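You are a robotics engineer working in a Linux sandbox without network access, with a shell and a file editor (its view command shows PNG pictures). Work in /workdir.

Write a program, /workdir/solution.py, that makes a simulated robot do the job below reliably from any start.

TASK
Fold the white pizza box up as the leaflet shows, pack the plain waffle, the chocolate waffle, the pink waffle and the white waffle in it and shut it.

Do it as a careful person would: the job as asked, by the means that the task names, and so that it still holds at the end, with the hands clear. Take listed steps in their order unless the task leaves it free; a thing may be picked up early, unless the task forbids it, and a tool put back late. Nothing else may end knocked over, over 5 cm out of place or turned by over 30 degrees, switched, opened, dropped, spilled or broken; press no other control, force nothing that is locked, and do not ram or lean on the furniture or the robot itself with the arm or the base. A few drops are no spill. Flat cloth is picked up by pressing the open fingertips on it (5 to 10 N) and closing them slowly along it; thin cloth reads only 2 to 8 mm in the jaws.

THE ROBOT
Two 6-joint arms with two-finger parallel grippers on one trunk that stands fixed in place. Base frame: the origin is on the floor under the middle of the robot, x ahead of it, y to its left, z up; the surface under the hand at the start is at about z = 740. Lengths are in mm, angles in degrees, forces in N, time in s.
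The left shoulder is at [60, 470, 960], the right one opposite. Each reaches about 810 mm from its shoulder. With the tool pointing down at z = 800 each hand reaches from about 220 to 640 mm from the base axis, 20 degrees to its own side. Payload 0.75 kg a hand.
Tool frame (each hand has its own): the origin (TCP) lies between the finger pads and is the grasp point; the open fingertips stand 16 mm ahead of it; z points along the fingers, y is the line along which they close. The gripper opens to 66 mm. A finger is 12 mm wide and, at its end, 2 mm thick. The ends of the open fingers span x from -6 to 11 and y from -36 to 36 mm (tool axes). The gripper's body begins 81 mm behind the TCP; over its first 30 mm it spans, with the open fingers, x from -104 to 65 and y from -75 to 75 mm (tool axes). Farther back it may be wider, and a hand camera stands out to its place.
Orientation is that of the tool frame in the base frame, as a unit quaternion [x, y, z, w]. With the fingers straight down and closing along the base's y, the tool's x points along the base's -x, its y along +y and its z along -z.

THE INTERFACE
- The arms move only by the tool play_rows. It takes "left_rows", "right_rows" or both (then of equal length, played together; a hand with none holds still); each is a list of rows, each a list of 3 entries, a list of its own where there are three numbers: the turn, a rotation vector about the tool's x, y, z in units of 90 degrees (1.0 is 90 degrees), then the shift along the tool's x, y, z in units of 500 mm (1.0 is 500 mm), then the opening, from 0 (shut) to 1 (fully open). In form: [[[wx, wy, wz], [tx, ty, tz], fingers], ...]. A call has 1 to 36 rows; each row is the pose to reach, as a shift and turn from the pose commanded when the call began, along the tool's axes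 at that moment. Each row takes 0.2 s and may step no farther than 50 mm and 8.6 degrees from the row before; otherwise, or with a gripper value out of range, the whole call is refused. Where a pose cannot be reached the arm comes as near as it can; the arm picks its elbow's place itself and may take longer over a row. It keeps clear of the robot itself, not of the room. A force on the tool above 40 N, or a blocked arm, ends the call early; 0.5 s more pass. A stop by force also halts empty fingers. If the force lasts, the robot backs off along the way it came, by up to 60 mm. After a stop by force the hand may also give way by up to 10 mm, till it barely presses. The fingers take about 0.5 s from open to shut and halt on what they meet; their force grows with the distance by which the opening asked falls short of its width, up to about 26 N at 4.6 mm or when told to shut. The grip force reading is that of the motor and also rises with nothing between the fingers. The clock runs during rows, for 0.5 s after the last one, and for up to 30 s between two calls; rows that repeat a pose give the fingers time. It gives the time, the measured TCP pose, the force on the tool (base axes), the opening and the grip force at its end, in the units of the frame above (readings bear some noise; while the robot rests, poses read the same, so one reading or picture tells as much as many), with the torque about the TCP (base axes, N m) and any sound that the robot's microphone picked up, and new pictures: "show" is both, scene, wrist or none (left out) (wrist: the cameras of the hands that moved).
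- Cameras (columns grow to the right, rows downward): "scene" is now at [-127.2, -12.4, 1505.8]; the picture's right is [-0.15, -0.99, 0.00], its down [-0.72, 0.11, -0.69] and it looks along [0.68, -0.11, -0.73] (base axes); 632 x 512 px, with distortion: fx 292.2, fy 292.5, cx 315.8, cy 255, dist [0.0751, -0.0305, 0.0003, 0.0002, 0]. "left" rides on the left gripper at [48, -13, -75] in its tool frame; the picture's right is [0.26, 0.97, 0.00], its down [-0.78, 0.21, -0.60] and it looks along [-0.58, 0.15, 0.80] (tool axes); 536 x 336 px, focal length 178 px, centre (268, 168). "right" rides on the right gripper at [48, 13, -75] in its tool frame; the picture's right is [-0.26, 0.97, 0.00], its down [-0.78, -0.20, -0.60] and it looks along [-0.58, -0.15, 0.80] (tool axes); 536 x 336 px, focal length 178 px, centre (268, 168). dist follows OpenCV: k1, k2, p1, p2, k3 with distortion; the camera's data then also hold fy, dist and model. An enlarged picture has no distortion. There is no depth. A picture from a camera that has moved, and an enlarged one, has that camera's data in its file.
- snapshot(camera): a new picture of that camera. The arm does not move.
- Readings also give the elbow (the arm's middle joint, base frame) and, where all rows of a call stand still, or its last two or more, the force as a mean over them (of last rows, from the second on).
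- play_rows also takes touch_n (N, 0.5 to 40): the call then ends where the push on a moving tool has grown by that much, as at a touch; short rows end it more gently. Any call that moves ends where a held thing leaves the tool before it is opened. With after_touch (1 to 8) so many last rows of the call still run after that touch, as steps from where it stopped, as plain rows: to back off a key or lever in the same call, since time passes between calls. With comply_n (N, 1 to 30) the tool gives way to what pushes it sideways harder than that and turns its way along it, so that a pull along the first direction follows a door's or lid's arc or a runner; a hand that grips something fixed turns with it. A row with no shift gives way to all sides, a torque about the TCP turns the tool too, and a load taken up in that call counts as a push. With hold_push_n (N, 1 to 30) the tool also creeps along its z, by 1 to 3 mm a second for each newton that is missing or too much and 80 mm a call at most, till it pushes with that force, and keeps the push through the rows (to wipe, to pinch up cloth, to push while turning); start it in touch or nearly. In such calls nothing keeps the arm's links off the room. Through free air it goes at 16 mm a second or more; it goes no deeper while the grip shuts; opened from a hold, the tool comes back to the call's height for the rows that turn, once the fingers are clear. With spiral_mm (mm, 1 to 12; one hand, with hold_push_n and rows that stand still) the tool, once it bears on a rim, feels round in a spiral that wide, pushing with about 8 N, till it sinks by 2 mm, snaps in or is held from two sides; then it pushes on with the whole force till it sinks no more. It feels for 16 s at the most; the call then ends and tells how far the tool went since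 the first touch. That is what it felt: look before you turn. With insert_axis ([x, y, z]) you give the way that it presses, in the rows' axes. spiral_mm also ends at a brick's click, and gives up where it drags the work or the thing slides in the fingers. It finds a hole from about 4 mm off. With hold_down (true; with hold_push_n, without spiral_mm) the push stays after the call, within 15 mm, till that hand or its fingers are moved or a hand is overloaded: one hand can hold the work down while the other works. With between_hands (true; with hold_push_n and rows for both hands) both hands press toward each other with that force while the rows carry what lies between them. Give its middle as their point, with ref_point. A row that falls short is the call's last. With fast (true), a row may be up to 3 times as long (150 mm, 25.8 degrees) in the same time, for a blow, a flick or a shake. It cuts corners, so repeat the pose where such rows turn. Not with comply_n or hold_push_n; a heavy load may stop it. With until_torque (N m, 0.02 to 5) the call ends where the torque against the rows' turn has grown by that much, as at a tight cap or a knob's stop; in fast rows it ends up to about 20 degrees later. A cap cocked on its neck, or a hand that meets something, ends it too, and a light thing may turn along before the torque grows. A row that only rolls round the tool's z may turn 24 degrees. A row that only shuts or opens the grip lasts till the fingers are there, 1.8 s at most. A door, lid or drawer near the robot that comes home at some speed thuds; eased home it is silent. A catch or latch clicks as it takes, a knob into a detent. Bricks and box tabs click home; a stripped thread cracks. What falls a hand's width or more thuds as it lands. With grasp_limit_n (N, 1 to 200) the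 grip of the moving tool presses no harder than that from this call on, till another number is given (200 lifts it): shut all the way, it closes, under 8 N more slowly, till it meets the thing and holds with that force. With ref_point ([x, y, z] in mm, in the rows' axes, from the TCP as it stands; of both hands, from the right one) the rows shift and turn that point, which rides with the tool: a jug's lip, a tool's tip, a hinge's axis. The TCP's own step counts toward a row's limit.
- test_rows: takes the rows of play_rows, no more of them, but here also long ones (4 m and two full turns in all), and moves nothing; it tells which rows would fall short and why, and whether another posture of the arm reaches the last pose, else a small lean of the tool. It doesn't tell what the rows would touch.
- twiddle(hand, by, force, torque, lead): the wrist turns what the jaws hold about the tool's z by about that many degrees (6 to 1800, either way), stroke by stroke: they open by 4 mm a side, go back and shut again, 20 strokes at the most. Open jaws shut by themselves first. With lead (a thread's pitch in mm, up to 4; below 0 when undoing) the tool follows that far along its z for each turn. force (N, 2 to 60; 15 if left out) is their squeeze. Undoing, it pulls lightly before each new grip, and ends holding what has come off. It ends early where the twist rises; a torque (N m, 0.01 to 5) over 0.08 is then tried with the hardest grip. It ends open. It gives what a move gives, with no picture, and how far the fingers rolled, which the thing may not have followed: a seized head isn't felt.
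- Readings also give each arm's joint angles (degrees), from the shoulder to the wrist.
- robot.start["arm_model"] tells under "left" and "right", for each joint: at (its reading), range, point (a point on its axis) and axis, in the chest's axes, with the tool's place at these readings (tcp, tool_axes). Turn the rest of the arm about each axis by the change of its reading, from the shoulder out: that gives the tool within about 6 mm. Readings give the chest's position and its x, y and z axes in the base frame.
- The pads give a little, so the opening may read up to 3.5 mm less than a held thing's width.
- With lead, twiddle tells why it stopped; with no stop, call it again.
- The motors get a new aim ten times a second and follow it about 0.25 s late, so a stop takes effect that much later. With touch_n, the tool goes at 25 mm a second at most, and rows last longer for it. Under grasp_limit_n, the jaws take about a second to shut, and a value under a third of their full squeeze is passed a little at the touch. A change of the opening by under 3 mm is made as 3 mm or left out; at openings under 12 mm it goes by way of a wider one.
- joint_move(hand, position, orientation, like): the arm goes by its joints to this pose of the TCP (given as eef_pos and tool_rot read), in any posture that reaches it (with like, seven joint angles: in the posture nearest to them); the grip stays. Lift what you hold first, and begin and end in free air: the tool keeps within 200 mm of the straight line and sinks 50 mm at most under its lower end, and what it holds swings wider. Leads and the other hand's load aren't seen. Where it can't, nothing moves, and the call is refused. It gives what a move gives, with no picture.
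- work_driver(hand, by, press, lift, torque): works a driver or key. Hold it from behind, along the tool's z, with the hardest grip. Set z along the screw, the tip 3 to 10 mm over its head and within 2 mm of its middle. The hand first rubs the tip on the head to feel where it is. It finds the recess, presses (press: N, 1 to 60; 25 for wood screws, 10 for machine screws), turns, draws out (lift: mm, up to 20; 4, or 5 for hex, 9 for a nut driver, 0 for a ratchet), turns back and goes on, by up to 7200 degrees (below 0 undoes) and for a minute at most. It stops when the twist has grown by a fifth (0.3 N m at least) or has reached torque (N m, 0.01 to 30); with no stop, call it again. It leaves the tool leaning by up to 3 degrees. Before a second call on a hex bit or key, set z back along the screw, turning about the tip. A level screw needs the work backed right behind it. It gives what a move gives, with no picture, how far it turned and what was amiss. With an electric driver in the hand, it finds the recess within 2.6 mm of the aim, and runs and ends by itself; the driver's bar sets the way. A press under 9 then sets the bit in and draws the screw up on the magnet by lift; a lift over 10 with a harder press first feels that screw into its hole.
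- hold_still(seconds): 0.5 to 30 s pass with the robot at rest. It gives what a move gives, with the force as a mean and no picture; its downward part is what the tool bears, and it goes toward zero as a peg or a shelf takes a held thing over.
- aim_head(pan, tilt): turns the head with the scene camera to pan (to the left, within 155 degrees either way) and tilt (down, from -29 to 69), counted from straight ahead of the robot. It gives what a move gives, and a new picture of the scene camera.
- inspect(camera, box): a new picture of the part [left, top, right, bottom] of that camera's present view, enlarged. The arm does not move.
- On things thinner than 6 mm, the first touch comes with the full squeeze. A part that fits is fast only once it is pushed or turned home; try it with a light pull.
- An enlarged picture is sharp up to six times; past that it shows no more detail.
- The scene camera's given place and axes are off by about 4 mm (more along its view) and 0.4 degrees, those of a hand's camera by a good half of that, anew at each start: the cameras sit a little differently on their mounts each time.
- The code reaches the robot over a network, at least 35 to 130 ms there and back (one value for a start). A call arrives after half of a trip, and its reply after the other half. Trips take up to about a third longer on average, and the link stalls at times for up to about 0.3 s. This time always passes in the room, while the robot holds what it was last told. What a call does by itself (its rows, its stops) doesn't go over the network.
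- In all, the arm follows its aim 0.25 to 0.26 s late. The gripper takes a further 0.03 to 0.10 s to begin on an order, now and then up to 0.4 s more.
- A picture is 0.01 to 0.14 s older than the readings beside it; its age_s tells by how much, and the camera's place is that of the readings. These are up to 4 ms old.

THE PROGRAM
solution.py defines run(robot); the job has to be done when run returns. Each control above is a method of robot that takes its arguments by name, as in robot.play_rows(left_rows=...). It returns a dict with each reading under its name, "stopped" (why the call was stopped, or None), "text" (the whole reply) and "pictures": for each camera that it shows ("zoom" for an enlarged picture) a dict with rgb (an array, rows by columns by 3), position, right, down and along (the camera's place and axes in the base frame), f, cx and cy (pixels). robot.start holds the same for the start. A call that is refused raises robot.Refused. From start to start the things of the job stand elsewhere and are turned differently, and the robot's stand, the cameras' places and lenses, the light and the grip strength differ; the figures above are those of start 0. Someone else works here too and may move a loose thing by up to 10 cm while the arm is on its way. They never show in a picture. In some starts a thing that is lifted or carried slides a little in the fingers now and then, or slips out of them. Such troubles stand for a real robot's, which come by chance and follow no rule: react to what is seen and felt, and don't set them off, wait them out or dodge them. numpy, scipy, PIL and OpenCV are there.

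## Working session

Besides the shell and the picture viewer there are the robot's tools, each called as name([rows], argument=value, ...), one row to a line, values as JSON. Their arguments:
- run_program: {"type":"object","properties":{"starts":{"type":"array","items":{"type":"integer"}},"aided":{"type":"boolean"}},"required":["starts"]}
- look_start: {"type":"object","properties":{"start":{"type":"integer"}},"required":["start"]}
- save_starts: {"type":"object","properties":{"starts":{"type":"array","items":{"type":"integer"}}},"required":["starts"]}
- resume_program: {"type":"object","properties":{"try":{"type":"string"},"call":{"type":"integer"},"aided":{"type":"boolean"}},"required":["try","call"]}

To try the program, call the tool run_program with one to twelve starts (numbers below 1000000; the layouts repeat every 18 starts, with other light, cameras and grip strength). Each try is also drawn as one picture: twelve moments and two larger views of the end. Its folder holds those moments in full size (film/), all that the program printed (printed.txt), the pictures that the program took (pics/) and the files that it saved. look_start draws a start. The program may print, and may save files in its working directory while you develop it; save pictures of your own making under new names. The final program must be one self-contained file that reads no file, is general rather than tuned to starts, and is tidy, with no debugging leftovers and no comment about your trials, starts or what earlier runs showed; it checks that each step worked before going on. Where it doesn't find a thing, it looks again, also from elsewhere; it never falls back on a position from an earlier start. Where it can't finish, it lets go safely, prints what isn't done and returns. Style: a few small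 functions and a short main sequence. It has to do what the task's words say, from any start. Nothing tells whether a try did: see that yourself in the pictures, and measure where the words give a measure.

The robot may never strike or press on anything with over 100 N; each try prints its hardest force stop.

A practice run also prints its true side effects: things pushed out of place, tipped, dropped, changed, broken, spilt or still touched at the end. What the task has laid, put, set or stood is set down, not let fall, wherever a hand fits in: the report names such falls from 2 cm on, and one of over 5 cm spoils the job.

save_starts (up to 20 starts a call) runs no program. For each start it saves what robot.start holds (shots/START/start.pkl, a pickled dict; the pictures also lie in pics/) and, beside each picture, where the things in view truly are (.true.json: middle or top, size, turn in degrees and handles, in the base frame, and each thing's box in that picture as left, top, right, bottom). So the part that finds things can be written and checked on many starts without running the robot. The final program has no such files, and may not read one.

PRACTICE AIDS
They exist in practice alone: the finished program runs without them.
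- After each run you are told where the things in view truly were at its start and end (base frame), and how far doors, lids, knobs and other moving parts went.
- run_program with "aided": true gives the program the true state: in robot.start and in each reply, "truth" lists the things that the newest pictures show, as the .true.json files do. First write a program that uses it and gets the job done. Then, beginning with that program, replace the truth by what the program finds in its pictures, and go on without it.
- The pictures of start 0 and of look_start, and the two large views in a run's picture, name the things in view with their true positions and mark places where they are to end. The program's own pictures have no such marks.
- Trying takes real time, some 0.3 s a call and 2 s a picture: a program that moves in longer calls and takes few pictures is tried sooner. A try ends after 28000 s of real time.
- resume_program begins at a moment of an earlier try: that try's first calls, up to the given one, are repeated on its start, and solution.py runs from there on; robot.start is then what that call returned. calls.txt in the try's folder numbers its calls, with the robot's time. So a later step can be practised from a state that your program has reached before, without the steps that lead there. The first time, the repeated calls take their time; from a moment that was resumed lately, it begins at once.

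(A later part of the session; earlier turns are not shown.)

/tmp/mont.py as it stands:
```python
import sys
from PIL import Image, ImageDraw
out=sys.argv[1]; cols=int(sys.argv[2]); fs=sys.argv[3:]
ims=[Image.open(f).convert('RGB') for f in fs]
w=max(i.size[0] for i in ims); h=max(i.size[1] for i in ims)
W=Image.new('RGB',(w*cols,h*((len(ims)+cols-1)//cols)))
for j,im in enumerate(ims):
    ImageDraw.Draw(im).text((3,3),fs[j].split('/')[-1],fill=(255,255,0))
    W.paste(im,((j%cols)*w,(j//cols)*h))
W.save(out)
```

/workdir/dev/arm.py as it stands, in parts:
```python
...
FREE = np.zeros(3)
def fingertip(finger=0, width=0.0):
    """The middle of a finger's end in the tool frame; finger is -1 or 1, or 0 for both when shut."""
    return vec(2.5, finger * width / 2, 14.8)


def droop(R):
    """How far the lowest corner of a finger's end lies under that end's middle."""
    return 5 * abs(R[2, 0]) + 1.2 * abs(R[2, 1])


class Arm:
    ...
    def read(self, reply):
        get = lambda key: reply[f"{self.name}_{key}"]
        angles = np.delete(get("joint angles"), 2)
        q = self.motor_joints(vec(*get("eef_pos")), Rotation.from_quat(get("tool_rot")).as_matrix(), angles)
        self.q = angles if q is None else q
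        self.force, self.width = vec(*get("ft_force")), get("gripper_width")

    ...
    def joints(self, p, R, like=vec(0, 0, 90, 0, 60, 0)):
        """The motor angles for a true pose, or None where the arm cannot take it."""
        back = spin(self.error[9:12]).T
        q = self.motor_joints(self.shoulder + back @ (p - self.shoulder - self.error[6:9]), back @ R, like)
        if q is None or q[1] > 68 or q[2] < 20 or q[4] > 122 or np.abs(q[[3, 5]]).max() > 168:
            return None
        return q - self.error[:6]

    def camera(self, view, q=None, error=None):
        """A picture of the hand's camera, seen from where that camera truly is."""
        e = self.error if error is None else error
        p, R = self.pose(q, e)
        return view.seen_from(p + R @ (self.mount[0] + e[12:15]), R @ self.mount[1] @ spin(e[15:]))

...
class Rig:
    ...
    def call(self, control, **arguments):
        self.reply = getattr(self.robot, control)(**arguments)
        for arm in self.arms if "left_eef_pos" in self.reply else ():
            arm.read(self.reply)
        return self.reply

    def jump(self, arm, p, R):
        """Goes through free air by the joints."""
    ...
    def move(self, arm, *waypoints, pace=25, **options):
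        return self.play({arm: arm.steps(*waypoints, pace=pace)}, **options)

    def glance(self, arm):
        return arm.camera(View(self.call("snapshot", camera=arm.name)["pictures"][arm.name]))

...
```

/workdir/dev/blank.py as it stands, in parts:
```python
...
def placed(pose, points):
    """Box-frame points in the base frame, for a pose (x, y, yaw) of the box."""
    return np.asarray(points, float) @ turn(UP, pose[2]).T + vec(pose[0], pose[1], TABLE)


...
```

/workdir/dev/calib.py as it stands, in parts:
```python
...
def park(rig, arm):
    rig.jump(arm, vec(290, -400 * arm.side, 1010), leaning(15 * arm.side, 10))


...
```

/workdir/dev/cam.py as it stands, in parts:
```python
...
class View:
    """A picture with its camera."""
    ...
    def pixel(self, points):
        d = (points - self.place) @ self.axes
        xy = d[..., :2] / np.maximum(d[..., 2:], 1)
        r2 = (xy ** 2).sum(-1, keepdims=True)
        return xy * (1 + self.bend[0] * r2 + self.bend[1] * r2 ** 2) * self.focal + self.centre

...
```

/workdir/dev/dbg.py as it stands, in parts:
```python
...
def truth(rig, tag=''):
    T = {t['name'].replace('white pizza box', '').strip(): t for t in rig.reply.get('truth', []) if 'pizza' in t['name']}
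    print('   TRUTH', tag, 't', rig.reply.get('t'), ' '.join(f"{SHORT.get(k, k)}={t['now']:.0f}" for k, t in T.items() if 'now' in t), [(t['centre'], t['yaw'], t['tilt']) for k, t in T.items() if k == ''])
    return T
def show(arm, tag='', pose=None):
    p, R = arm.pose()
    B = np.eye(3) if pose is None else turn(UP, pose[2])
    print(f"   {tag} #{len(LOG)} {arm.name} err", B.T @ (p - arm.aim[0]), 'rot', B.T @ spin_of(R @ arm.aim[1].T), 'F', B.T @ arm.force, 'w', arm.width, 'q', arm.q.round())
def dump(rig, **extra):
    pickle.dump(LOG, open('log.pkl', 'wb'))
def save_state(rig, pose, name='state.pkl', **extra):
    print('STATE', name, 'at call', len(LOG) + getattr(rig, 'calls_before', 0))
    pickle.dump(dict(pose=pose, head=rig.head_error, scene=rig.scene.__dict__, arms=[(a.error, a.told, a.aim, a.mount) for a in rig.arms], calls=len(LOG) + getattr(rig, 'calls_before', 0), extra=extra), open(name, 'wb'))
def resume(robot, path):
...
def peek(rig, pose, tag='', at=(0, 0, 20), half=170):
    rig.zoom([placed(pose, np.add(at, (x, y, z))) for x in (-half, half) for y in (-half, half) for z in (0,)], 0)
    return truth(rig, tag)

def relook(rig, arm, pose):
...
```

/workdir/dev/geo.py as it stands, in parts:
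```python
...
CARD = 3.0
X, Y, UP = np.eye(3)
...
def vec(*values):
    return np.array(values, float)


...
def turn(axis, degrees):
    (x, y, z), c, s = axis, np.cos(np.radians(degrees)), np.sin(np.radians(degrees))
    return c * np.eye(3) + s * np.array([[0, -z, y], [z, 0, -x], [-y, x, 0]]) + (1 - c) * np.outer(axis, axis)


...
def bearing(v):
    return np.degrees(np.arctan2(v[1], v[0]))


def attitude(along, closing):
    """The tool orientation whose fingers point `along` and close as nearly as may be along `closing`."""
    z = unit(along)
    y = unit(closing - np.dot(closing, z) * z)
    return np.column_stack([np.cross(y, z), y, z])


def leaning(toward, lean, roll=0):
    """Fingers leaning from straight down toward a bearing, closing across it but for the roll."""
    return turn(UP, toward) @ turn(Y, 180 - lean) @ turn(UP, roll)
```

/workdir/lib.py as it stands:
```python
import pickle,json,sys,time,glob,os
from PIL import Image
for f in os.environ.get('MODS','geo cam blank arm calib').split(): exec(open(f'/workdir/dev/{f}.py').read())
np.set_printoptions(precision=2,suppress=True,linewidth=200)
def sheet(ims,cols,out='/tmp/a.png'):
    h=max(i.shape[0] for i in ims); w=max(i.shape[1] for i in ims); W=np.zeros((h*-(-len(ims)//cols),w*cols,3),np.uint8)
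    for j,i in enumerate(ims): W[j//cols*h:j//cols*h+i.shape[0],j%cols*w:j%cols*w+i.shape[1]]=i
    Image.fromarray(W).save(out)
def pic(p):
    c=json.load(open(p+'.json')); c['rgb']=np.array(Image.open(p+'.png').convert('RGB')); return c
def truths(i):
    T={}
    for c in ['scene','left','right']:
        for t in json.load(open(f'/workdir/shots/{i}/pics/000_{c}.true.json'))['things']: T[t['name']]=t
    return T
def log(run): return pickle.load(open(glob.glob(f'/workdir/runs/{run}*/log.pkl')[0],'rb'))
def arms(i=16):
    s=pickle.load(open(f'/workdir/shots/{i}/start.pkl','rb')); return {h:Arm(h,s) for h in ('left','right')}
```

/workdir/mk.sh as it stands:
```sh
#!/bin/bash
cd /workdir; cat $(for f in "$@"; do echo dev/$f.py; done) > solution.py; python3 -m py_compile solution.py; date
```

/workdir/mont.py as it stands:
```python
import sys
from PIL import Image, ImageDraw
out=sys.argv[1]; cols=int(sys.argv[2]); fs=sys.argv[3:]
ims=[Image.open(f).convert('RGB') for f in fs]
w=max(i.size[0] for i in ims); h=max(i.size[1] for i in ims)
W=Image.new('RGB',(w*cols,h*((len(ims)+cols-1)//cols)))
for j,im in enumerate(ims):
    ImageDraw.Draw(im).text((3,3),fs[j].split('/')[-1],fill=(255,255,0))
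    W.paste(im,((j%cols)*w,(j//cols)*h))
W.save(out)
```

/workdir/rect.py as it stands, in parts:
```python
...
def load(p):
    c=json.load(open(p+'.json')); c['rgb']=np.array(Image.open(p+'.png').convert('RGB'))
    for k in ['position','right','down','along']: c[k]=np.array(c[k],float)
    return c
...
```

resume_program(try="009_start16", call=42, aided=true)

```text
start 16: the program ran to its end; ended at 124 s after 31 calls; force stops 0; side effects: none; picture: runs/017_start16/film.png
truly, at the start (base frame, mm): white pizza box middle [408.0, 100.0, 741.0], turned 178.0 degrees; plain waffle middle [346.0, -306.0, 760.0], turned -92.0 degrees; white pizza box inside top [408.0, 98.0, 743.0], turned 178.0 degrees; chocolate waffle middle [430.0, -314.0, 760.0], turned -99.0 degrees; pink waffle middle [513.0, -322.0, 760.0], turned -93.0 degrees; white waffle middle [597.0, -330.0, 760.0], turned -97.0 degrees; power valve middle [350.0, -453.0, 792.0], turned -90.0 degrees; power valve middle [415.0, -453.0, 792.0], turned -90.0 degrees; power valve middle [480.0, -453.0, 792.0], turned -90.0 degrees; waffle board middle [472.0, -318.0, 745.0], turned -95.0 degrees; rectifier valve middle [415.0, -518.0, 792.0], turned -90.0 degrees; small valve middle [260.0, -445.0, 778.0], turned -90.0 degrees; white pizza box back wall middle [404.0, -4.0, 741.0], turned to -0.0 degrees (shut 90.0, open 0.0); white pizza box right back ear middle [273.0, 2.0, 741.0], turned to 0.0 degrees (shut 90.0, open 0.0); white pizza box right side middle [277.0, 105.0, 741.0], turned to 0.0 degrees (shut 90.0, open 0.0); small valve middle [350.0, -518.0, 778.0], turned -90.0 degrees
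truly, at the end (base frame, mm): white pizza box middle [422.0, 104.0, 742.0], turned 179.0 degrees; plain waffle middle [346.0, -306.0, 760.0], turned -92.0 degrees; white pizza box inside top [422.0, 102.0, 743.0], turned 179.0 degrees; chocolate waffle middle [430.0, -314.0, 760.0], turned -99.0 degrees; pink waffle middle [513.0, -322.0, 760.0], turned -93.0 degrees; white waffle middle [597.0, -330.0, 760.0], turned -97.0 degrees; power valve middle [350.0, -453.0, 792.0], turned -90.0 degrees; small valve middle [260.0, -445.0, 778.0], turned -90.0 degrees; wheel unit middle [282.0, 436.0, 769.0], turned -90.0 degrees; small valve middle [260.0, -495.0, 778.0], turned -90.0 degrees; power valve middle [415.0, -453.0, 792.0], turned -90.0 degrees; ball castor middle [282.0, 368.0, 753.0], turned -90.0 degrees; small valve middle [350.0, -518.0, 778.0], turned -90.0 degrees; wheel unit middle [282.0, 506.0, 769.0], turned -90.0 degrees; small valve middle [260.0, -545.0, 778.0], turned -90.0 degrees; rectifier valve middle [415.0, -518.0, 792.0], turned -90.0 degrees
truly, parts that move: white pizza box back wall turns from 90 (shut) to 0 (open) degrees: -0 at the start, -0.7 to 0.3 on the way, 0 at the end; white pizza box right back ear turns from 90 (shut) to 0 (open) degrees: 0 at the start, 0 to 0 on the way, 0 at the end; white pizza box right side turns from 90 (shut) to 0 (open) degrees: 0 at the start, 0 to 2.6 on the way, 2.6 at the end; white pizza box right front ear turns from 90 (shut) to 0 (open) degrees: -0 at the start, -0 to 0.2 on the way, 0.2 at the end; white pizza box front wall turns from 90 (shut) to 0 (open) degrees: -0 at the start, -0 to 0.5 on the way, 0.3 at the end; white pizza box wall top turns from 90 (shut) to 0 (open) degrees: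 -0 at the start, -0 to -0 on the way, 0 at the end; white pizza box inner wall turns from 90 (shut) to 0 (open) degrees: -0 at the start, -0 to -0 on the way, 0 at the end; white pizza box right lid wing turns from 90 (shut) to 0 (open) degrees: 0 at the start, 0 to 0.2 on the way, 0.2 at the end
   press #3 left err [-1.2 -0.9 -0.2] rot [0.1 0.2 0.2] F [-2.5  0.9 28.3] w 66.0 q [ 59.  34. 103.  -4.  45. -32.]
   shut #4 left err [-3.1 -1.3  0.1] rot [ 0.3  0.4 -0.1] F [-6.   4.7 24.6] w 58.1 q [ 58.  34. 103.  -5.  45. -33.]
19.2
   a46 #5 left err [-1.  -0.3 -5.2] rot [ 0.1  1.3 -1.2] F [ 0.9  3.3 16.3] w 39.4 q [ 44.  57.  65.  25.  98. -57.]
0.2
   TRUTH  t None Rs=2 RFe=0 RBe=0 fw=0 bw=0 top=-0 iw=-0 Rw=0 lid=-0 [([407.0, 101.0, 741.0], 177.0, 0)]
   TRUTH released t None Rs=2 RFe=0 RBe=0 fw=0 bw=-1 top=0 iw=0 Rw=0 lid=-0 [([412.0, 103.0, 743.0], 179.0, 1)]
   TRUTH back t None Rs=2 RFe=0 RBe=0 fw=0 bw=0 top=0 iw=0 Rw=0 lid=-0 [([420.0, 104.0, 742.0], 179.0, 0)]
   press #12 left err [ 1.  -2.3  0.2] rot [-0.2  0.1 -0. ] F [ 1.1 -1.3 24.9] w 65.6 q [ 57.  35. 101.  -2.  49. -36.]
   shut #14 left err [ 2.5 -2.4 -0. ] rot [-0.3  0.1 -0.1] F [ 3.7 -5.5 21. ] w 59.2 q [ 57.  35. 100.  -2.  49. -36.]
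0.2
   TRUTH  t None Rs=3 RFe=0 RBe=0 fw=0 bw=0 top=0 iw=0 Rw=0 lid=-0 [([420.0, 105.0, 741.0], 179.0, 0)]
   a10 #16 left err [ 1.2 -1.8 -0.2] rot [-0.3  0.  -0.1] F [ 5.7 -5.9 19.9] w 51.7 q [ 52.  38.  93.   7.  60. -46.]
0.0
   TRUTH  t None Rs=3 RFe=0 RBe=0 fw=0 bw=0 top=0 iw=0 Rw=0 lid=-0 [([420.0, 105.0, 741.0], 179.0, 0)]
   a20 #18 left err [ 0.5 -1.6 -1.2] rot [-0.3  0.3 -0.2] F [ 3.3 -4.9 19. ] w 39.8 q [ 49.  43.  85.  13.  71. -52.]
0.1
   TRUTH  t None Rs=3 RFe=0 RBe=0 fw=0 bw=0 top=0 iw=0 Rw=0 lid=-0 [([419.0, 105.0, 741.0], 179.0, 0)]
   a27 #20 left err [ 2.4 -1.  -0.5] rot [-0.4  0.3 -0.3] F [ 5.  -4.5 18.9] w 31.3 q [ 47.  48.  78.  16.  79. -55.]
0.0
   TRUTH  t None Rs=3 RFe=0 RBe=0 fw=0 bw=0 top=0 iw=0 Rw=0 lid=-0 [([419.0, 105.0, 741.0], 179.0, 0)]
   a32 #22 left err [ 2.8 -0.8 -0.8] rot [-0.7 -0.  -0.4] F [ 5.7 -3.6 20. ] w 17.7 q [ 45.  52.  71.  18.  86. -56.]
0.1
   TRUTH  t None Rs=3 RFe=0 RBe=0 fw=0 bw=0 top=0 iw=0 Rw=0 lid=-0 Ls=0 [([418.0, 105.0, 741.0], 179.0, 0)]
   TRUTH released t None Rs=3 RFe=0 RBe=0 fw=0 bw=0 top=0 iw=0 Rw=0 lid=-0 [([422.0, 104.0, 742.0], 179.0, 0)]
   TRUTH  t None  [([422.0, 104.0, 742.0], 179.0, 0)]
   TRUTH  t None  [([422.0, 104.0, 742.0], 179.0, 0)]
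STATE state.pkl at call 73
```

```bash
cd /workdir && cat >> dev/dbg.py <<'E'
def closeup(rig, arm, point, half=22):
    v = arm.camera(View(pickle.load(open('/workdir/shots/16/start.pkl', 'rb'))['pictures'][arm.name]))
    u, w = v.pixel(point); u = np.clip(u, half * 1.6, 535 - half * 1.6); w = np.clip(w, half, 335 - half)
    rig.call('inspect', camera=arm.name, box=[int(u - half * 1.6), int(w - half), int(u + half * 1.6), int(w + half)])
E
cat > dev/e8.py <<'E'


def run(robot):
    rig, pose = resume(robot, '009_start16/state.pkl')
    L, Rt = rig.left, rig.right
    B = turn(UP, pose[2]); W = lambda *p: placed(pose, p)
    try:
        def hand(theta, width, X_=98, z=CARD):
            R = attitude(B @ vec(np.sin(np.radians(theta)), 0, -np.cos(np.radians(theta))), B @ X)
            if R[1, 0] > 0: R = R @ turn(UP, 180)
            sgn = np.sign(R[:, 1] @ B[:, 0])
            return W(X_, -10, z + droop(R)) - R @ fingertip(-sgn, width), R
        R = leaning(pose[2] - 90 - 10, 40)
        rig.jump(Rt, W(165, 110, 60), R); rig.move(Rt, (W(165, 110, 26),), pace=8)
        t0 = -2.2; press = 20
        rig.jump(L, *hand(t0, 66, z=50))
        rig.move(L, (*hand(t0, 66, z=10), 66), pace=12)
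        rig.move(L, hand(t0, 66, z=3), (None, None, None, -press * UP), pace=2); show(L, 'press', pose); closeup(rig, Rt, W(140, -10, 10), 28)
        rig.move(L, (None, None, 48), *[()] * 3, grasp_limit_n=14); show(L, 'shut', pose); print(rig.reply['left_finger_force']); closeup(rig, Rt, W(140, -10, 10), 28)
        w = L.width
        for a in (2, 6, 9, 12, 15, 18, 21, 24, 27, 30):
            rig.move(L, (*hand(a, w, 98 + (66 - w) / 2), 48, -press * UP), pace=25); print(a, L.width, rig.reply['left_finger_force'], L.force); closeup(rig, Rt, W(140, -10, 10), 28); truth(rig)
            if L.width < 49.5: break
    finally:
        dump(rig); save_state(rig, pose)
E
./mk.sh geo cam blank arm calib dbg e8
```

```text
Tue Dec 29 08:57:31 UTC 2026
```

resume_program(try="009_start16", call=42, aided=true)

```text
start 16: the program ran to its end; ended at 77 s after 20 calls; force stops 0; side effects: waffle box is still touched; picture: runs/018_start16/film.png
truly, at the start (base frame, mm): white pizza box middle [408.0, 100.0, 741.0], turned 178.0 degrees; plain waffle middle [346.0, -306.0, 760.0], turned -92.0 degrees; white pizza box inside top [408.0, 98.0, 743.0], turned 178.0 degrees; chocolate waffle middle [430.0, -314.0, 760.0], turned -99.0 degrees; pink waffle middle [513.0, -322.0, 760.0], turned -93.0 degrees; white waffle middle [597.0, -330.0, 760.0], turned -97.0 degrees; power valve middle [350.0, -453.0, 792.0], turned -90.0 degrees; power valve middle [415.0, -453.0, 792.0], turned -90.0 degrees; power valve middle [480.0, -453.0, 792.0], turned -90.0 degrees; waffle board middle [472.0, -318.0, 745.0], turned -95.0 degrees; rectifier valve middle [415.0, -518.0, 792.0], turned -90.0 degrees; small valve middle [260.0, -445.0, 778.0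], turned -90.0 degrees; white pizza box back wall middle [404.0, -4.0, 741.0], turned to -0.0 degrees (shut 90.0, open 0.0); white pizza box right back ear middle [273.0, 2.0, 741.0], turned to 0.0 degrees (shut 90.0, open 0.0); white pizza box right side middle [277.0, 105.0, 741.0], turned to 0.0 degrees (shut 90.0, open 0.0); small valve middle [350.0, -518.0, 778.0], turned -90.0 degrees
truly, at the end (base frame, mm): white pizza box middle [408.0, 100.0, 741.0], turned 178.0 degrees; plain waffle middle [346.0, -306.0, 760.0], turned -92.0 degrees; white pizza box inside top [408.0, 99.0, 743.0], turned 178.0 degrees; chocolate waffle middle [430.0, -314.0, 760.0], turned -99.0 degrees; pink waffle middle [513.0, -322.0, 760.0], turned -93.0 degrees; white waffle middle [597.0, -330.0, 760.0], turned -97.0 degrees; white pizza box right side middle [276.0, 106.0, 743.0], turned to 4.1 degrees (shut 90.0, open 0.0); white pizza box right back ear middle [272.0, 3.0, 743.0], turned to 0.0 degrees (shut 90.0, open 0.0); white pizza box right front ear middle [281.0, 211.0, 743.0], turned to 0.0 degrees (shut 90.0, open 0.0); white pizza box right lid wing middle [278.0, -101.0, 742.0], turned to 0.0 degrees (shut 90.0, open 0.0); white pizza box front wall middle [412.0, 205.0, 742.0], turned to 0.1 degrees (shut 90.0, open 0.0); white pizza box back wall middle [403.0, -4.0, 742.0], turned to 0.0 degrees (shut 90.0, open 0.0); white pizza box wall top middle [413.0, 233.0, 742.0], turned to -0.0 degrees (shut 90.0, open 0.0); white pizza box lid middle [399.0, -103.0, 742.0], turned to -0.0 degrees (shut 90.0, open 0.0); white pizza box inner wall middle [415.0, 261.0, 742.0], turned to -0.0 degrees (shut 90.0, open 0.0); ball castor middle [282.0, 368.0, 753.0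], turned -90.0 degrees
truly, parts that move: white pizza box back wall turns from 90 (shut) to 0 (open) degrees: -0 at the start, -0 to -0 on the way, 0 at the end; white pizza box right back ear turns from 90 (shut) to 0 (open) degrees: 0 at the start, 0 to 0 on the way, 0 at the end; white pizza box right side turns from 90 (shut) to 0 (open) degrees: 0 at the start, 0 to 19.1 on the way, 4.1 at the end; white pizza box right lid wing turns from 90 (shut) to 0 (open) degrees: 0 at the start, 0 to 0 on the way, 0 at the end; white pizza box lid turns from 90 (shut) to 0 (open) degrees: 0 at the start, 0 to 0 on the way, -0 at the end; white pizza box right front ear turns from 90 (shut) to 0 (open) degrees: -0 at the start, -0 to -0 on the way, 0 at the end; white pizza box lid flap turns from 90 (shut) to 0 (open) degrees: 0 at the start, 0 to 0 on the way, 0 at the end; white pizza box front wall turns from 90 (shut) to 0 (open) degrees: -0 at the start, -0 to 0.1 on the way, 0.1 at the end
   TEXT 2 right hand out of reach, approached as far as the arm can: row 1 (row 1: the arm would meet the robot's body; short by 7.0 mm and 0.0 degrees)
   press #5 left err [-0.7 -0.4  0.1] rot [ 0.   0.2 -0.2] F [-0.9  0.2 26.3] w 66.0 q [ 58.  33. 104.  -4.  45. 147.]
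   shut #7 left err [-3.2 -1.1 -0.3] rot [ 0.3  0.4 -0.2] F [-4.1  2.9 20.3] w 58.1 q [ 58.  33. 104.  -5.  45. 147.]
12.7
2 57.8 12.3 [ 0.1  1.2 17.2]
   TRUTH  t None Rs=5 RBe=0 RFe=0 Rw=0 fw=0 bw=0 top=-0 lid=-0 iw=-0 flap=0 [([407.0, 100.0, 741.0], 178.0, 0)]
6 57.5 11.8 [-0.2  2.9 18.4]
   TRUTH  t None Rs=10 RBe=0 RFe=0 Rw=0 fw=0 bw=0 top=-0 lid=-0 iw=-0 flap=0 [([407.0, 100.0, 741.0], 178.0, 0)]
9 57.5 12.8 [-2.   4.  18.8]
   TRUTH  t None Rs=13 RBe=0 RFe=0 Rw=0 fw=0 bw=0 top=-0 lid=-0 iw=-0 flap=0 [([407.0, 100.0, 741.0], 178.0, 0)]
12 57.1 12.2 [-2.2  1.1 18.1]
   TRUTH  t None Rs=16 RBe=0 RFe=0 Rw=0 fw=0 bw=0 top=-0 lid=-0 iw=-0 flap=0 [([407.0, 100.0, 741.0], 178.0, 0)]
15 54.4 10.3 [-1.5  2.2 18.7]
   TRUTH  t None Rs=19 RBe=0 RFe=0 Rw=0 fw=0 bw=0 top=-0 lid=-0 iw=-0 flap=0 [([407.0, 100.0, 741.0], 178.0, 0)]
18 48.6 0.1 [-1.   1.8 17.4]
   TRUTH  t None Rs=4 RBe=0 RFe=0 Rw=0 fw=0 bw=0 top=-0 lid=-0 iw=-0 flap=0 [([408.0, 100.0, 741.0], 178.0, 0)]
STATE state.pkl at call 62
```

```bash
cd /workdir && cd $(ls -d runs/* | tail -1)/pics; python3 /workdir/mont.py /tmp/a.png 3 $(ls *zoom.png | awk -F_ '$1>55' | head -9)
```

```text
(no output)
```

View /tmp/a.png

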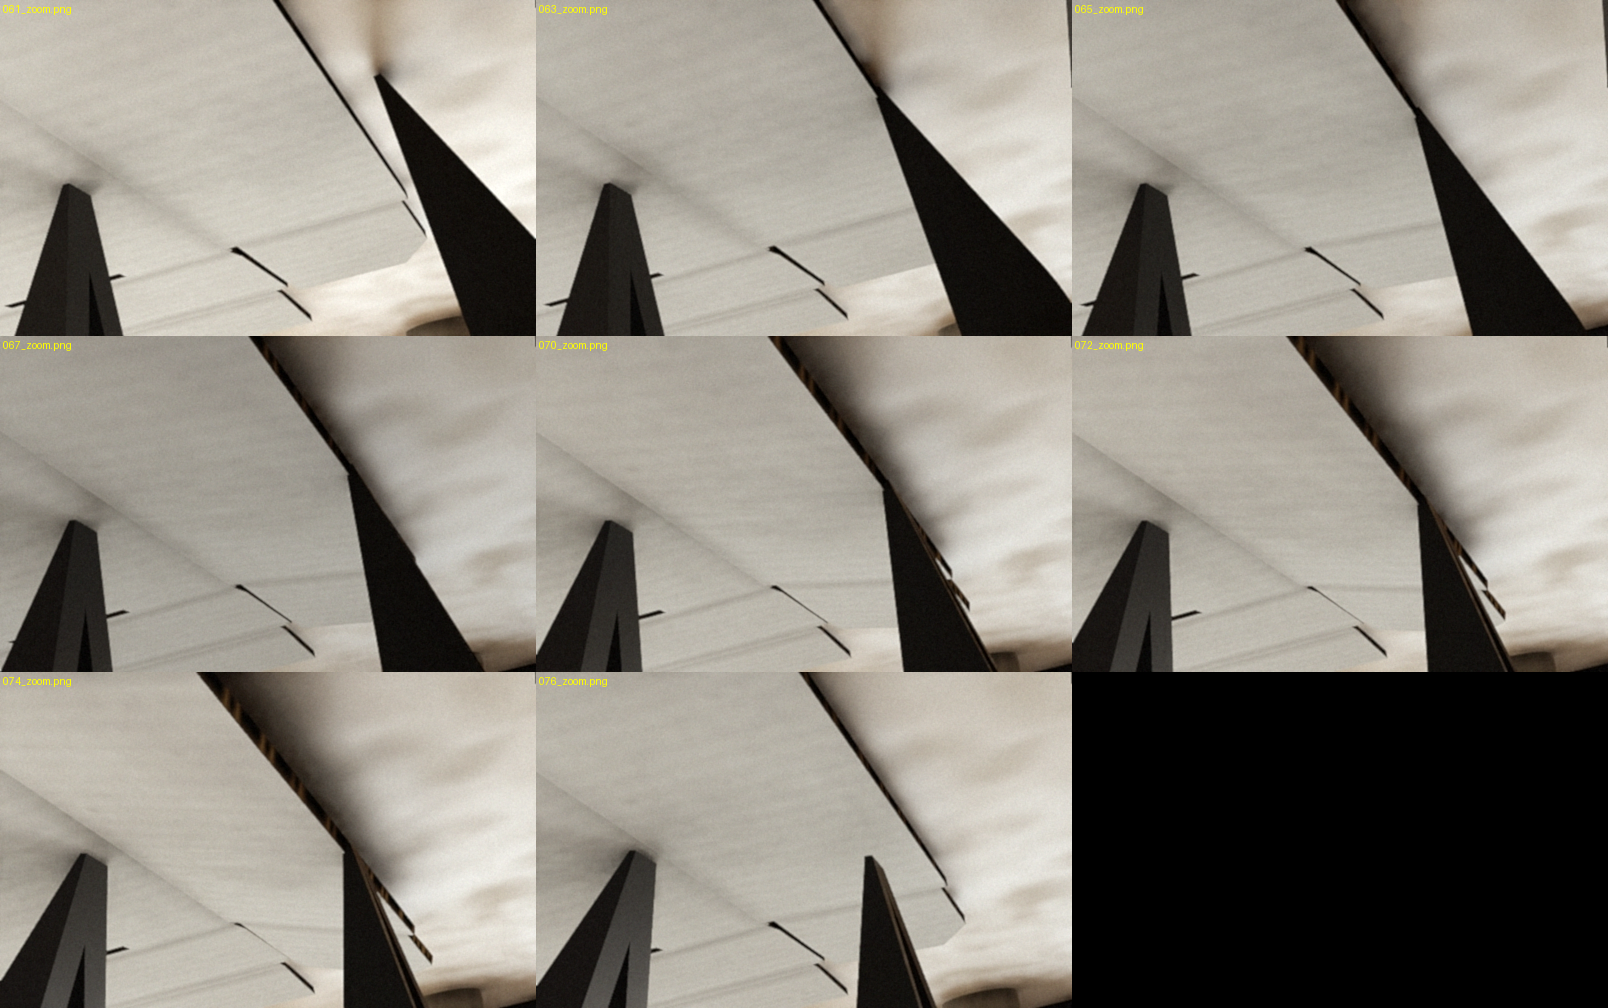

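```bash
cd /workdir && cat > dev/e9.py <<'E'


def straddle(hinge, outward, lean, finger, theta, inset, width, lift=0):
    """The hand over a crease, one fingertip on the card `inset` short of it, turned by theta about it."""
    R = turn(np.cross(outward, UP), theta) @ turn(outward, lean) @ attitude(-UP, finger * outward)
    return hinge - inset * outward + (CARD + lift + droop(R)) * UP - R @ fingertip(-finger, width), R


def strain(arm, poses):
    cost = 0
    for pose in poses:
        q = arm.joints(*pose)
        if q is None:
            return np.inf
        cost = max(cost, max(0, 20 - q[4]) * 3 + max(0, 60 - q[2]) + max(0, abs(q[5]) - 120) + max(0, abs(q[3]) - 90))
    return cost


def pinch(rig, arm, pose, at, out, length, top, grip, press, inset, pace, t0=-2.2, tag=''):
    outward = turn(UP, pose[2]) @ vec(*out, 0); hinge = placed(pose, (*at, 0))
    lean, finger = min(((l, f) for l in range(-30, 31, 5) for f in (-1, 1)),
                       key=lambda c: abs(c[0]) + strain(arm, [straddle(hinge, outward, *c, t, 5, 60) for t in (-2, 15, 30, 45)]))
    hand = lambda *a: straddle(hinge, outward, lean, finger, *a)
    w0 = min(66, length + inset + 8)
    rig.jump(arm, *hand(t0, inset + 4, w0, 70)); rig.move(arm, (*hand(t0, inset + 4, w0, 8), w0, FREE), pace=12)
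    rig.move(arm, hand(t0, inset + 4, w0), (None, None, None, -press * UP), pace=2)
    rig.move(arm, (None, None, length - 8), *[()] * 3, grasp_limit_n=grip); w = arm.width; f = rig.reply[arm.name + '_finger_force']; F = arm.force
    rig.move(arm, *[(*hand(a, inset + 4 + (w - w0) / 2, w), length - 8) for a in np.arange(t0 + pace, top + pace / 2, pace)], pace=45)
    print(tag, arm.name, 'lean', lean, 'w', w, f, F, '->', arm.width, rig.reply[arm.name + '_finger_force'], arm.force); held = arm.width > length - 5
    rig.move(arm, (*hand(top, inset + 4, 66), 66), (None, None, None, FREE), hand(top, inset + 4, 66, 12), hand(top / 2, inset, 66, 70), pace=10)


def run(robot):
    rig, pose = resume(robot, '009_start16/state.pkl')
    L, Rt = rig.left, rig.right
    P = dict(top=32, grip=200, press=24, inset=1, pace=4.9)
    try:
        for arm, at, out, length, tag in ((L, (106.5, -10), (1, 0), 50.5, 'near'), (L, (-106.5, -40), (-1, 0), 50.5, 'far'), (L, (0, -135.5), (0, -1), 48, 'inner'),
                                          (Rt, (102.4, 218), (1, 0), 42, 'wing'), (Rt, (0, 277.2), (0, 1), 40.6, 'flap')):
            if tag == 'wing': park(rig, L)
            pinch(rig, arm, pose, at, out, length, tag=tag, **P)
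            pose = relook(rig, arm, pose); truth(rig)
        park(rig, Rt); peek(rig, pose, at=(0, 66, 0), half=260)
    finally:
        dump(rig); save_state(rig, pose)
E
./mk.sh geo cam blank arm calib dbg e9
```

```text
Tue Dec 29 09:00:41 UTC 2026
```

resume_program(try="009_start16", call=42, aided=true)

```text
start 16: the program ran to its end; ended at 121 s after 38 calls; force stops 4, the hardest at 50 N; side effects: none; picture: runs/019_start16/film.png
truly, at the start (base frame, mm): white pizza box middle [408.0, 100.0, 741.0], turned 178.0 degrees; plain waffle middle [346.0, -306.0, 760.0], turned -92.0 degrees; white pizza box inside top [408.0, 98.0, 743.0], turned 178.0 degrees; chocolate waffle middle [430.0, -314.0, 760.0], turned -99.0 degrees; pink waffle middle [513.0, -322.0, 760.0], turned -93.0 degrees; white waffle middle [597.0, -330.0, 760.0], turned -97.0 degrees; power valve middle [350.0, -453.0, 792.0], turned -90.0 degrees; power valve middle [415.0, -453.0, 792.0], turned -90.0 degrees; power valve middle [480.0, -453.0, 792.0], turned -90.0 degrees; waffle board middle [472.0, -318.0, 745.0], turned -95.0 degrees; rectifier valve middle [415.0, -518.0, 792.0], turned -90.0 degrees; small valve middle [260.0, -445.0, 778.0], turned -90.0 degrees; white pizza box back wall middle [404.0, -4.0, 741.0], turned to -0.0 degrees (shut 90.0, open 0.0); white pizza box right back ear middle [273.0, 2.0, 741.0], turned to 0.0 degrees (shut 90.0, open 0.0); white pizza box right side middle [277.0, 105.0, 741.0], turned to 0.0 degrees (shut 90.0, open 0.0); small valve middle [350.0, -518.0, 778.0], turned -90.0 degrees
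truly, at the end (base frame, mm): white pizza box middle [405.0, 100.0, 742.0], turned 179.0 degrees; plain waffle middle [346.0, -306.0, 760.0], turned -92.0 degrees; white pizza box inside top [405.0, 99.0, 743.0], turned 179.0 degrees; chocolate waffle middle [430.0, -314.0, 760.0], turned -99.0 degrees; pink waffle middle [513.0, -322.0, 760.0], turned -93.0 degrees; white waffle middle [597.0, -330.0, 760.0], turned -97.0 degrees; power valve middle [350.0, -453.0, 792.0], turned -90.0 degrees; small valve middle [260.0, -445.0, 778.0], turned -90.0 degrees; wheel unit middle [282.0, 436.0, 769.0], turned -90.0 degrees; small valve middle [260.0, -495.0, 778.0], turned -90.0 degrees; power valve middle [415.0, -453.0, 792.0], turned -90.0 degrees; ball castor middle [282.0, 368.0, 753.0], turned -90.0 degrees; small valve middle [350.0, -518.0, 778.0], turned -90.0 degrees; wheel unit middle [282.0, 506.0, 769.0], turned -90.0 degrees; small valve middle [260.0, -545.0, 778.0], turned -90.0 degrees; rectifier valve middle [415.0, -518.0, 792.0], turned -90.0 degrees
truly, parts that move: white pizza box back wall turns from 90 (shut) to 0 (open) degrees: -0 at the start, -0.1 to -0 on the way, 0 at the end; white pizza box right back ear turns from 90 (shut) to 0 (open) degrees: 0 at the start, 0 to 0.2 on the way, 0.2 at the end; white pizza box right side turns from 90 (shut) to 0 (open) degrees: 0 at the start, 0 to 5.6 on the way, 5.6 at the end; white pizza box right front ear turns from 90 (shut) to 0 (open) degrees: -0 at the start, -0 to -0 on the way, 0 at the end; white pizza box front wall turns from 90 (shut) to 0 (open) degrees: -0 at the start, -0.2 to 0.2 on the way, -0.1 at the end; white pizza box wall top turns from 90 (shut) to 0 (open) degrees: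 -0 at the start, -0.5 to 3.4 on the way, -0.5 at the end; white pizza box inner wall turns from 90 (shut) to 0 (open) degrees: -0 at the start, -0 to 30.4 on the way, 9.1 at the end; white pizza box right lid wing turns from 90 (shut) to 0 (open) degrees: 0 at the start, 0 to 33.7 on the way, 11.1 at the end
near left lean 0 w 47.9 16.6 [ 2.  -2.  23.7] -> 40.8 0.0 [-3.3  1.1 21.3]
   STOP 6 stopped in row 2 (left hand): the force on the tool passed its limit at 48 N (the readings are from after the stop); the commanded pose is now the measured one
   relook [411.9 101.9 177.8] 100 0.41808899664449284
   TRUTH  t None Rs=6 RFe=0 RBe=0 fw=0 bw=0 top=-0 iw=-0 Rw=0 lid=-0 [([408.0, 100.0, 742.0], 177.0, 0)]
   STOP 11 stopped in row 2 (left hand): the force on the tool passed its limit at 40 N (the readings are from after the stop); the commanded pose is now the measured one
far left lean -10 w 43.2 1.3 [ 2.  -0.9  1.2] -> 42.8 0.1 [ 6.  -5.2 -3.4]
   relook [408.   97.2 178.1] 108 0.13559153311791133
   TRUTH  t None Ls=0 LFe=0 LBe=0 fw=0 top=-0 iw=-0 bw=-0 [([403.0, 100.0, 742.0], 178.0, 0)]
inner left lean 0 w 47.3 24.9 [ 2.4  0.2 28.7] -> 45.2 18.5 [-1.8  6.1 25.7]
   STOP 20 stopped in row 2 (left hand): the force on the tool passed its limit at 47 N (the readings are from after the stop); the commanded pose is now the measured one
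   relook [411.8 103.6 178. ] 54 0.330967008288224
   TRUTH  t None iw=9 top=-0 fw=-0 LFe=0 RFe=0 Ls=0 Rs=6 [([403.0, 98.0, 742.0], 178.0, 0)]
wing right lean 0 w 41.1 23.9 [ 3.9  7.1 26.7] -> 39.1 15.4 [-3.5  0.5 23.9]
   STOP 28 stopped in row 2 (right hand): the force on the tool passed its limit at 50 N (the readings are from after the stop); the commanded pose is now the measured one
   relook [406.5 100.2 178.6] 70 0.2643628280949374
   TRUTH  t None Rw=11 RBe=0 lid=0 flap=0 bw=-0 Rs=6 Lw=0 [([404.0, 98.0, 742.0], 179.0, 0)]
flap right lean 0 w 40.1 25.9 [ 0.5  0.6 29.7] -> 38.1 19.2 [-2.1 -3.9 24.1]
   relook [408.1 100.4 179.5] 59 0.6165989047928236
   TRUTH  t None flap=12 lid=-0 Rw=11 Lw=0 bw=0 RBe=0 [([405.0, 100.0, 742.0], 179.0, 0)]
   TRUTH  t None  [([405.0, 100.0, 742.0], 179.0, 0)]
STATE state.pkl at call 80
```

```bash
cd /workdir
python3 - <<'E'
exec(open('/workdir/lib.py').read())
A=arms(); L=log('019')
for i in range(7,14):
    c,s,r=L[i]; a=A['left']
    if c=='snapshot': continue
    q,a.error,_,_=s['left']; aim=L[i+1][1]['left'][2]
    print(i+1,c,r['left_ft_force'],a.pose(q)[0],aim[0],q.round(),r['left_gripper_width'])
E
cat > dev/e10.py <<'E'


def straddle(hinge, outward, lean, finger, theta, inset, width, lift=0):
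    R = turn(np.cross(outward, UP), theta) @ turn(outward, lean) @ attitude(-UP, finger * outward)
    return hinge - inset * outward + (CARD + lift + droop(R)) * UP - R @ fingertip(-finger, width), R


def strain(arm, poses):
    cost = 0
    for pose in poses:
        q = arm.joints(*pose)
        if q is None:
            return np.inf
        cost = max(cost, max(0, 20 - q[4]) * 3 + max(0, 60 - q[2]) + max(0, abs(q[5]) - 120) + max(0, abs(q[3]) - 90))
    return cost


def press(rig, arm, force):
    rig.move(arm, (None, None, None, -0.4 * force * UP), pace=2)
    felt = arm.force[2] - 4
    rig.move(arm, (None, None, None, -np.clip(0.4 * force + 0.8 * (force - felt), 0.3 * force, 1.3 * force) * UP), pace=2)


def raise_wall(rig, arm, pose, at, out, length):
    outward = turn(UP, pose[2]) @ vec(*out, 0); hinge = placed(pose, (*at, 0))
    lean, finger = min(((l, f) for l in range(-30, 31, 5) for f in (-1, 1)),
                       key=lambda c: abs(c[0]) + strain(arm, [straddle(hinge, outward, *c, t, 5, 60) for t in (-2, 15, 30, 45)]))
    hand = lambda *a: straddle(hinge, outward, lean, finger, *a)
    note = lambda tag: print('  ', tag, 'w', arm.width, 'grip', rig.reply[arm.name + '_finger_force'], 'F', arm.force, 'err', arm.pose()[0] - arm.aim[0])
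    def release(theta, inset):
        w = arm.width
        rig.move(arm, (*hand(theta, inset, w + 5, 1), w + 5, FREE), (), pace=45)
        rig.move(arm, (*hand(theta, inset + 3, w + 12, 6), min(66, w + 12)), (*hand(0, inset + 3, 66, 8), 66), pace=12)
        rig.glance(arm); return truth(rig)
    t0 = -2.8
    rig.jump(arm, *hand(t0, 5, 62, 70))
    for attempt in range(3):
        rig.move(arm, (*hand(t0, 5, 62, 8), 62, FREE), pace=12); rig.move(arm, hand(t0, 5, 62, 1), hand(t0, 5, 62), pace=3)
        press(rig, arm, 20); note('press')
        rig.move(arm, (None, None, length - 8), *[()] * 4, grasp_limit_n=200); w = arm.width; note('grip')
        inset = 5 + (w - 62) / 2
        rig.move(arm, *[(*hand(a, inset, w), length - 8) for a in np.arange(t0 + 4.9, 47, 4.9)], pace=45); note('S1')
        held = arm.width > length - 6.5
        rig.glance(arm); truth(rig); release(46, inset)
        if held: break
    else: return
    rig.move(arm, hand(0, 12, 66, 1), hand(0, 12, 66), pace=3); press(rig, arm, 18); note('press')
    rig.move(arm, (None, None, 45), *[()] * 3, grasp_limit_n=14); note('grip'); inset = 12 + (arm.width - 66) / 2
    for top in (15, 30, 45):
        w = arm.width
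        rig.move(arm, (*hand(top, inset, w - 3), w - 12), pace=10); note(f'S2 {top}'); rig.glance(arm); truth(rig)
    release(45, inset)
    rig.move(arm, (*hand(0, 5, 50, 1), 50), hand(0, 5, 50), pace=5); press(rig, arm, 16); note('press')
    rig.move(arm, *[(*hand(0, 5, w + 3), w) for w in range(46, 1, -4)], (), pace=45, grasp_limit_n=20); note('S3'); rig.glance(arm); truth(rig)
    w = arm.width
    rig.move(arm, hand(24, 3, w), pace=10); note('over'); rig.glance(arm); truth(rig)
    rig.move(arm, (*hand(24, 3, w + 3, 1), w + 3, FREE), (), (*hand(5, 8, 30, 6), 30), hand(5, 8, 30, 75), pace=10); rig.glance(arm); truth(rig)


def run(robot):
    rig, pose = resume(robot, '009_start16/state.pkl')
    try:
        raise_wall(rig, rig.left, pose, (106.5, -10), (1, 0), 50.5)
        park(rig, rig.left); peek(rig, pose)
    finally:
        dump(rig); save_state(rig, pose)
E
./mk.sh geo cam blank arm calib dbg e10
```

```text
8 joint_move [-4.9, 4.0, 0.6] [547.04 137.27 838.35] [545.15 136.8  827.77] [ 31.  57.  40.   8.  83. -62.] 59.5
9 play_rows [2.9, -0.6, 0.6] [544.33 136.3  764.84] [545.15 136.8  765.77] [ 32.  63.  43.   8.  75. -64.] 58.5
10 play_rows [4.9, -3.8, 27.1] [544.8  136.47 758.69] [545.15 136.8  757.77] [ 32.  63.  43.   8.  74. -64.] 58.1
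11 play_rows [2.0, -0.9, 1.2] [546.32 136.78 759.02] [546.32 136.78 759.02] [ 31.  63.  43.   8.  74. -64.] 43.2
12 play_rows [6.0, -5.2, -3.4] [535.22 133.79 780.5 ] [533.32 137.26 768.57] [ 39.  43.  86. -32.  24. -30.] 42.8
13 play_rows [-7.6, 6.1, -0.9] [548.15 133.93 850.84] [546.43 136.75 837.69] [ 35.  43.  67.  -2.  54. -59.] 66.0
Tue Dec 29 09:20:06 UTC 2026
```

resume_program(try="009_start16", call=42, aided=true)

```text
start 16: the program ran to its end; ended at 104 s after 35 calls; force stops 0; side effects: none; picture: runs/020_start16/film.png
truly, at the start (base frame, mm): white pizza box middle [408.0, 100.0, 741.0], turned 178.0 degrees; plain waffle middle [346.0, -306.0, 760.0], turned -92.0 degrees; white pizza box inside top [408.0, 98.0, 743.0], turned 178.0 degrees; chocolate waffle middle [430.0, -314.0, 760.0], turned -99.0 degrees; pink waffle middle [513.0, -322.0, 760.0], turned -93.0 degrees; white waffle middle [597.0, -330.0, 760.0], turned -97.0 degrees; power valve middle [350.0, -453.0, 792.0], turned -90.0 degrees; power valve middle [415.0, -453.0, 792.0], turned -90.0 degrees; power valve middle [480.0, -453.0, 792.0], turned -90.0 degrees; waffle board middle [472.0, -318.0, 745.0], turned -95.0 degrees; rectifier valve middle [415.0, -518.0, 792.0], turned -90.0 degrees; small valve middle [260.0, -445.0, 778.0], turned -90.0 degrees; white pizza box back wall middle [404.0, -4.0, 741.0], turned to -0.0 degrees (shut 90.0, open 0.0); white pizza box right back ear middle [273.0, 2.0, 741.0], turned to 0.0 degrees (shut 90.0, open 0.0); white pizza box right side middle [277.0, 105.0, 741.0], turned to 0.0 degrees (shut 90.0, open 0.0); small valve middle [350.0, -518.0, 778.0], turned -90.0 degrees
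truly, at the end (base frame, mm): white pizza box middle [417.0, 102.0, 742.0], turned 177.0 degrees; plain waffle middle [346.0, -306.0, 760.0], turned -92.0 degrees; white pizza box inside top [417.0, 100.0, 743.0], turned 177.0 degrees; chocolate waffle middle [430.0, -314.0, 760.0], turned -99.0 degrees; pink waffle middle [513.0, -322.0, 760.0], turned -93.0 degrees; white waffle middle [597.0, -330.0, 760.0], turned -97.0 degrees; power valve middle [350.0, -453.0, 792.0], turned -90.0 degrees; small valve middle [260.0, -445.0, 778.0], turned -90.0 degrees; small valve middle [260.0, -495.0, 778.0], turned -90.0 degrees; wheel unit middle [282.0, 436.0, 769.0], turned -90.0 degrees; power valve middle [415.0, -453.0, 792.0], turned -90.0 degrees; ball castor middle [282.0, 368.0, 753.0], turned -90.0 degrees; small valve middle [350.0, -518.0, 778.0], turned -90.0 degrees; wheel unit middle [282.0, 506.0, 769.0], turned -90.0 degrees; small valve middle [260.0, -545.0, 778.0], turned -90.0 degrees; rectifier valve middle [415.0, -518.0, 792.0], turned -90.0 degrees
truly, parts that move: white pizza box back wall turns from 90 (shut) to 0 (open) degrees: -0 at the start, -0 to -0 on the way, -0 at the end; white pizza box right back ear turns from 90 (shut) to 0 (open) degrees: 0 at the start, 0 to 0.2 on the way, 0.2 at the end; white pizza box right side turns from 90 (shut) to 0 (open) degrees: 0 at the start, 0 to 105.1 on the way, 54 at the end; white pizza box right front ear turns from 90 (shut) to 0 (open) degrees: -0 at the start, -0 to -0 on the way, 0 at the end; white pizza box front wall turns from 90 (shut) to 0 (open) degrees: -0 at the start, -0 to 0.1 on the way, 0 at the end; white pizza box wall top turns from 90 (shut) to 0 (open) degrees: -0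 at the start, -0 to -0 on the way, -0 at the end; white pizza box inner wall turns from 90 (shut) to 0 (open) degrees: -0 at the start, -0 to -0 on the way, -0 at the end; white pizza box right lid wing turns from 90 (shut) to 0 (open) degrees: 0 at the start, 0 to 0.1 on the way, 0.1 at the end
   press w 62.9 grip 0.3 F [ 2.3 -3.3 19.8] err [-0.7  1.1 -0.1]
   grip w 47.3 grip 16.4 F [ 2.  -3.5 20.9] err [0.6 1.9 0.3]
   S1 w 46.2 grip 13.2 F [-2.7  0.6 18. ] err [ 1.8 -0.1 -0. ]
   TRUTH  t None Rs=48 RFe=0 RBe=0 fw=0 bw=0 top=-0 iw=-0 Rw=0 lid=-0 [([408.0, 101.0, 741.0], 178.0, 0)]
   TRUTH  t None Rs=20 RFe=0 RBe=0 fw=0 bw=0 top=-0 iw=-0 Rw=0 lid=-0 [([408.0, 102.0, 742.0], 178.0, 0)]
   press w 64.3 grip 0.1 F [ 0.8 -1.5 20.2] err [0.6 0.6 0. ]
   grip w 56.4 grip 13.3 F [ 1.7  0.1 18.4] err [2.1 1.3 0.1]
   S2 15 w 46.2 grip 6.5 F [-1.5  0.6 16.3] err [-1.5  0.5 -1.1]
   TRUTH  t None Rs=36 RFe=0 RBe=0 fw=0 bw=0 top=-0 iw=-0 Rw=0 lid=-0 [([409.0, 102.0, 741.0], 178.0, 0)]
   S2 30 w 44.2 grip 12.5 F [-8.1  7.3 20. ] err [-6.3 -0.2  0. ]
   TRUTH  t None Rs=50 RFe=0 RBe=0 fw=0 bw=0 top=-0 iw=-0 Rw=0 lid=-0 [([410.0, 102.0, 741.0], 178.0, 0)]
   S2 45 w 43.5 grip 12.3 F [-8.7  5.  20.3] err [-5.7 -0.7  1.1]
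   TRUTH  t None Rs=66 RFe=0 RBe=0 fw=0 bw=0 top=-0 iw=-0 Rw=0 lid=-0 [([410.0, 102.0, 741.0], 178.0, 0)]
   TRUTH  t None Rs=31 RFe=0 RBe=0 fw=0 bw=0 top=-0 iw=-0 Rw=0 [([411.0, 101.0, 742.0], 178.0, 0)]
   press w 49.0 grip 1.0 F [ 3.2 -4.5 18.5] err [ 0.6  1.1 -0.1]
   S3 w 7.1 grip 8.2 F [-2.   1.2 15.6] err [-2.3 -1.  -0.1]
   TRUTH  t None Rs=83 RFe=0 RBe=0 fw=0 bw=0 top=-0 iw=-0 Rw=0 lid=-0 Ls=0 [([411.0, 101.0, 741.0], 178.0, 0)]
   over w 4.1 grip 13.2 F [-0.6 -1.1 15.5] err [ 2.3 -1.7 -0.6]
   TRUTH  t None Rs=105 RFe=0 RBe=0 fw=0 bw=0 top=-0 iw=-0 Rw=0 lid=-0 Ls=0 [([411.0, 101.0, 741.0], 178.0, 0)]
   TRUTH  t None Rs=54 RFe=0 RBe=0 fw=0 bw=-0 top=-0 iw=-0 Rw=0 [([417.0, 102.0, 742.0], 177.0, 0)]
   TRUTH  t None  [([417.0, 102.0, 742.0], 177.0, 0)]
STATE state.pkl at call 77
```

```bash
cd /workdir
cat > dev/e11.py <<'E'


def press(rig, arm, force):
    rig.move(arm, (None, None, None, -0.4 * force * UP), pace=2)
    felt = arm.force[2] - 4
    rig.move(arm, (None, None, None, -np.clip(0.4 * force + 0.8 * (force - felt), 0.3 * force, 1.3 * force) * UP), pace=2)


def run(robot):
    rig, pose = resume(robot, '020_start16/state.pkl')
    L, Rt = rig.left, rig.right
    pose = pose + (9, 2, -0.5)
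    B = turn(UP, pose[2]); W = lambda *p: placed(pose, p)
    try:
        R = leaning(bearing(W(0, 50, 0) - Rt.shoulder) + 30, 30, 180)
        if Rt.joints(W(0, 50, 20), R) is None: R = leaning(bearing(W(0, 50, 0) - Rt.shoulder) + 30, 30, 90)
        p = W(-10, 45, CARD + droop(R)) - R @ fingertip()
        rig.jump(Rt, p + 80 * UP, R); rig.move(Rt, (p + 8 * UP, R, 0), pace=12); rig.move(Rt, (p,), pace=2); press(rig, Rt, 20); show(Rt, 'hold', pose)
        R = attitude(B @ vec(0, 0.35, -1), B @ X)
        if R[1, 0] > 0: R = R @ turn(UP, 180)
        sgn = np.sign(R[:, 1] @ B[:, 0])
        tip = lambda x, z: (W(106.5 + x, -50, z) - R @ fingertip(), R, 0)
        arc = lambda a, r=36: tip(r * np.cos(np.radians(a)) + 2, max(7, 1.5 + r * np.sin(np.radians(a))))
        rig.jump(L, *tip(45, 90)[:2]); rig.move(L, tip(45, 90), tip(45, 30), pace=12)
        for top, wait in ((105, 0), (105, 25), (135, 0), (135, 0), (170, 0), (170, 25)):
            rig.move(L, *[arc(a) for a in range(60, top + 1, 5)], pace=6); show(L, f'at {top}', pose); rig.glance(L); truth(rig)
            if wait: rig.call('hold_still', seconds=wait); print(L.force)
            rig.move(L, *[arc(a) for a in range(top, 44, -15)], pace=12); rig.glance(L); truth(rig, 'released')
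        rig.call('hold_still', seconds=30); rig.glance(L); truth(rig, 'later')
        peek(rig, pose)
    finally:
        dump(rig); save_state(rig, pose)
E
./mk.sh geo cam blank arm calib dbg e11
```

```text
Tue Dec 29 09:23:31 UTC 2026
```

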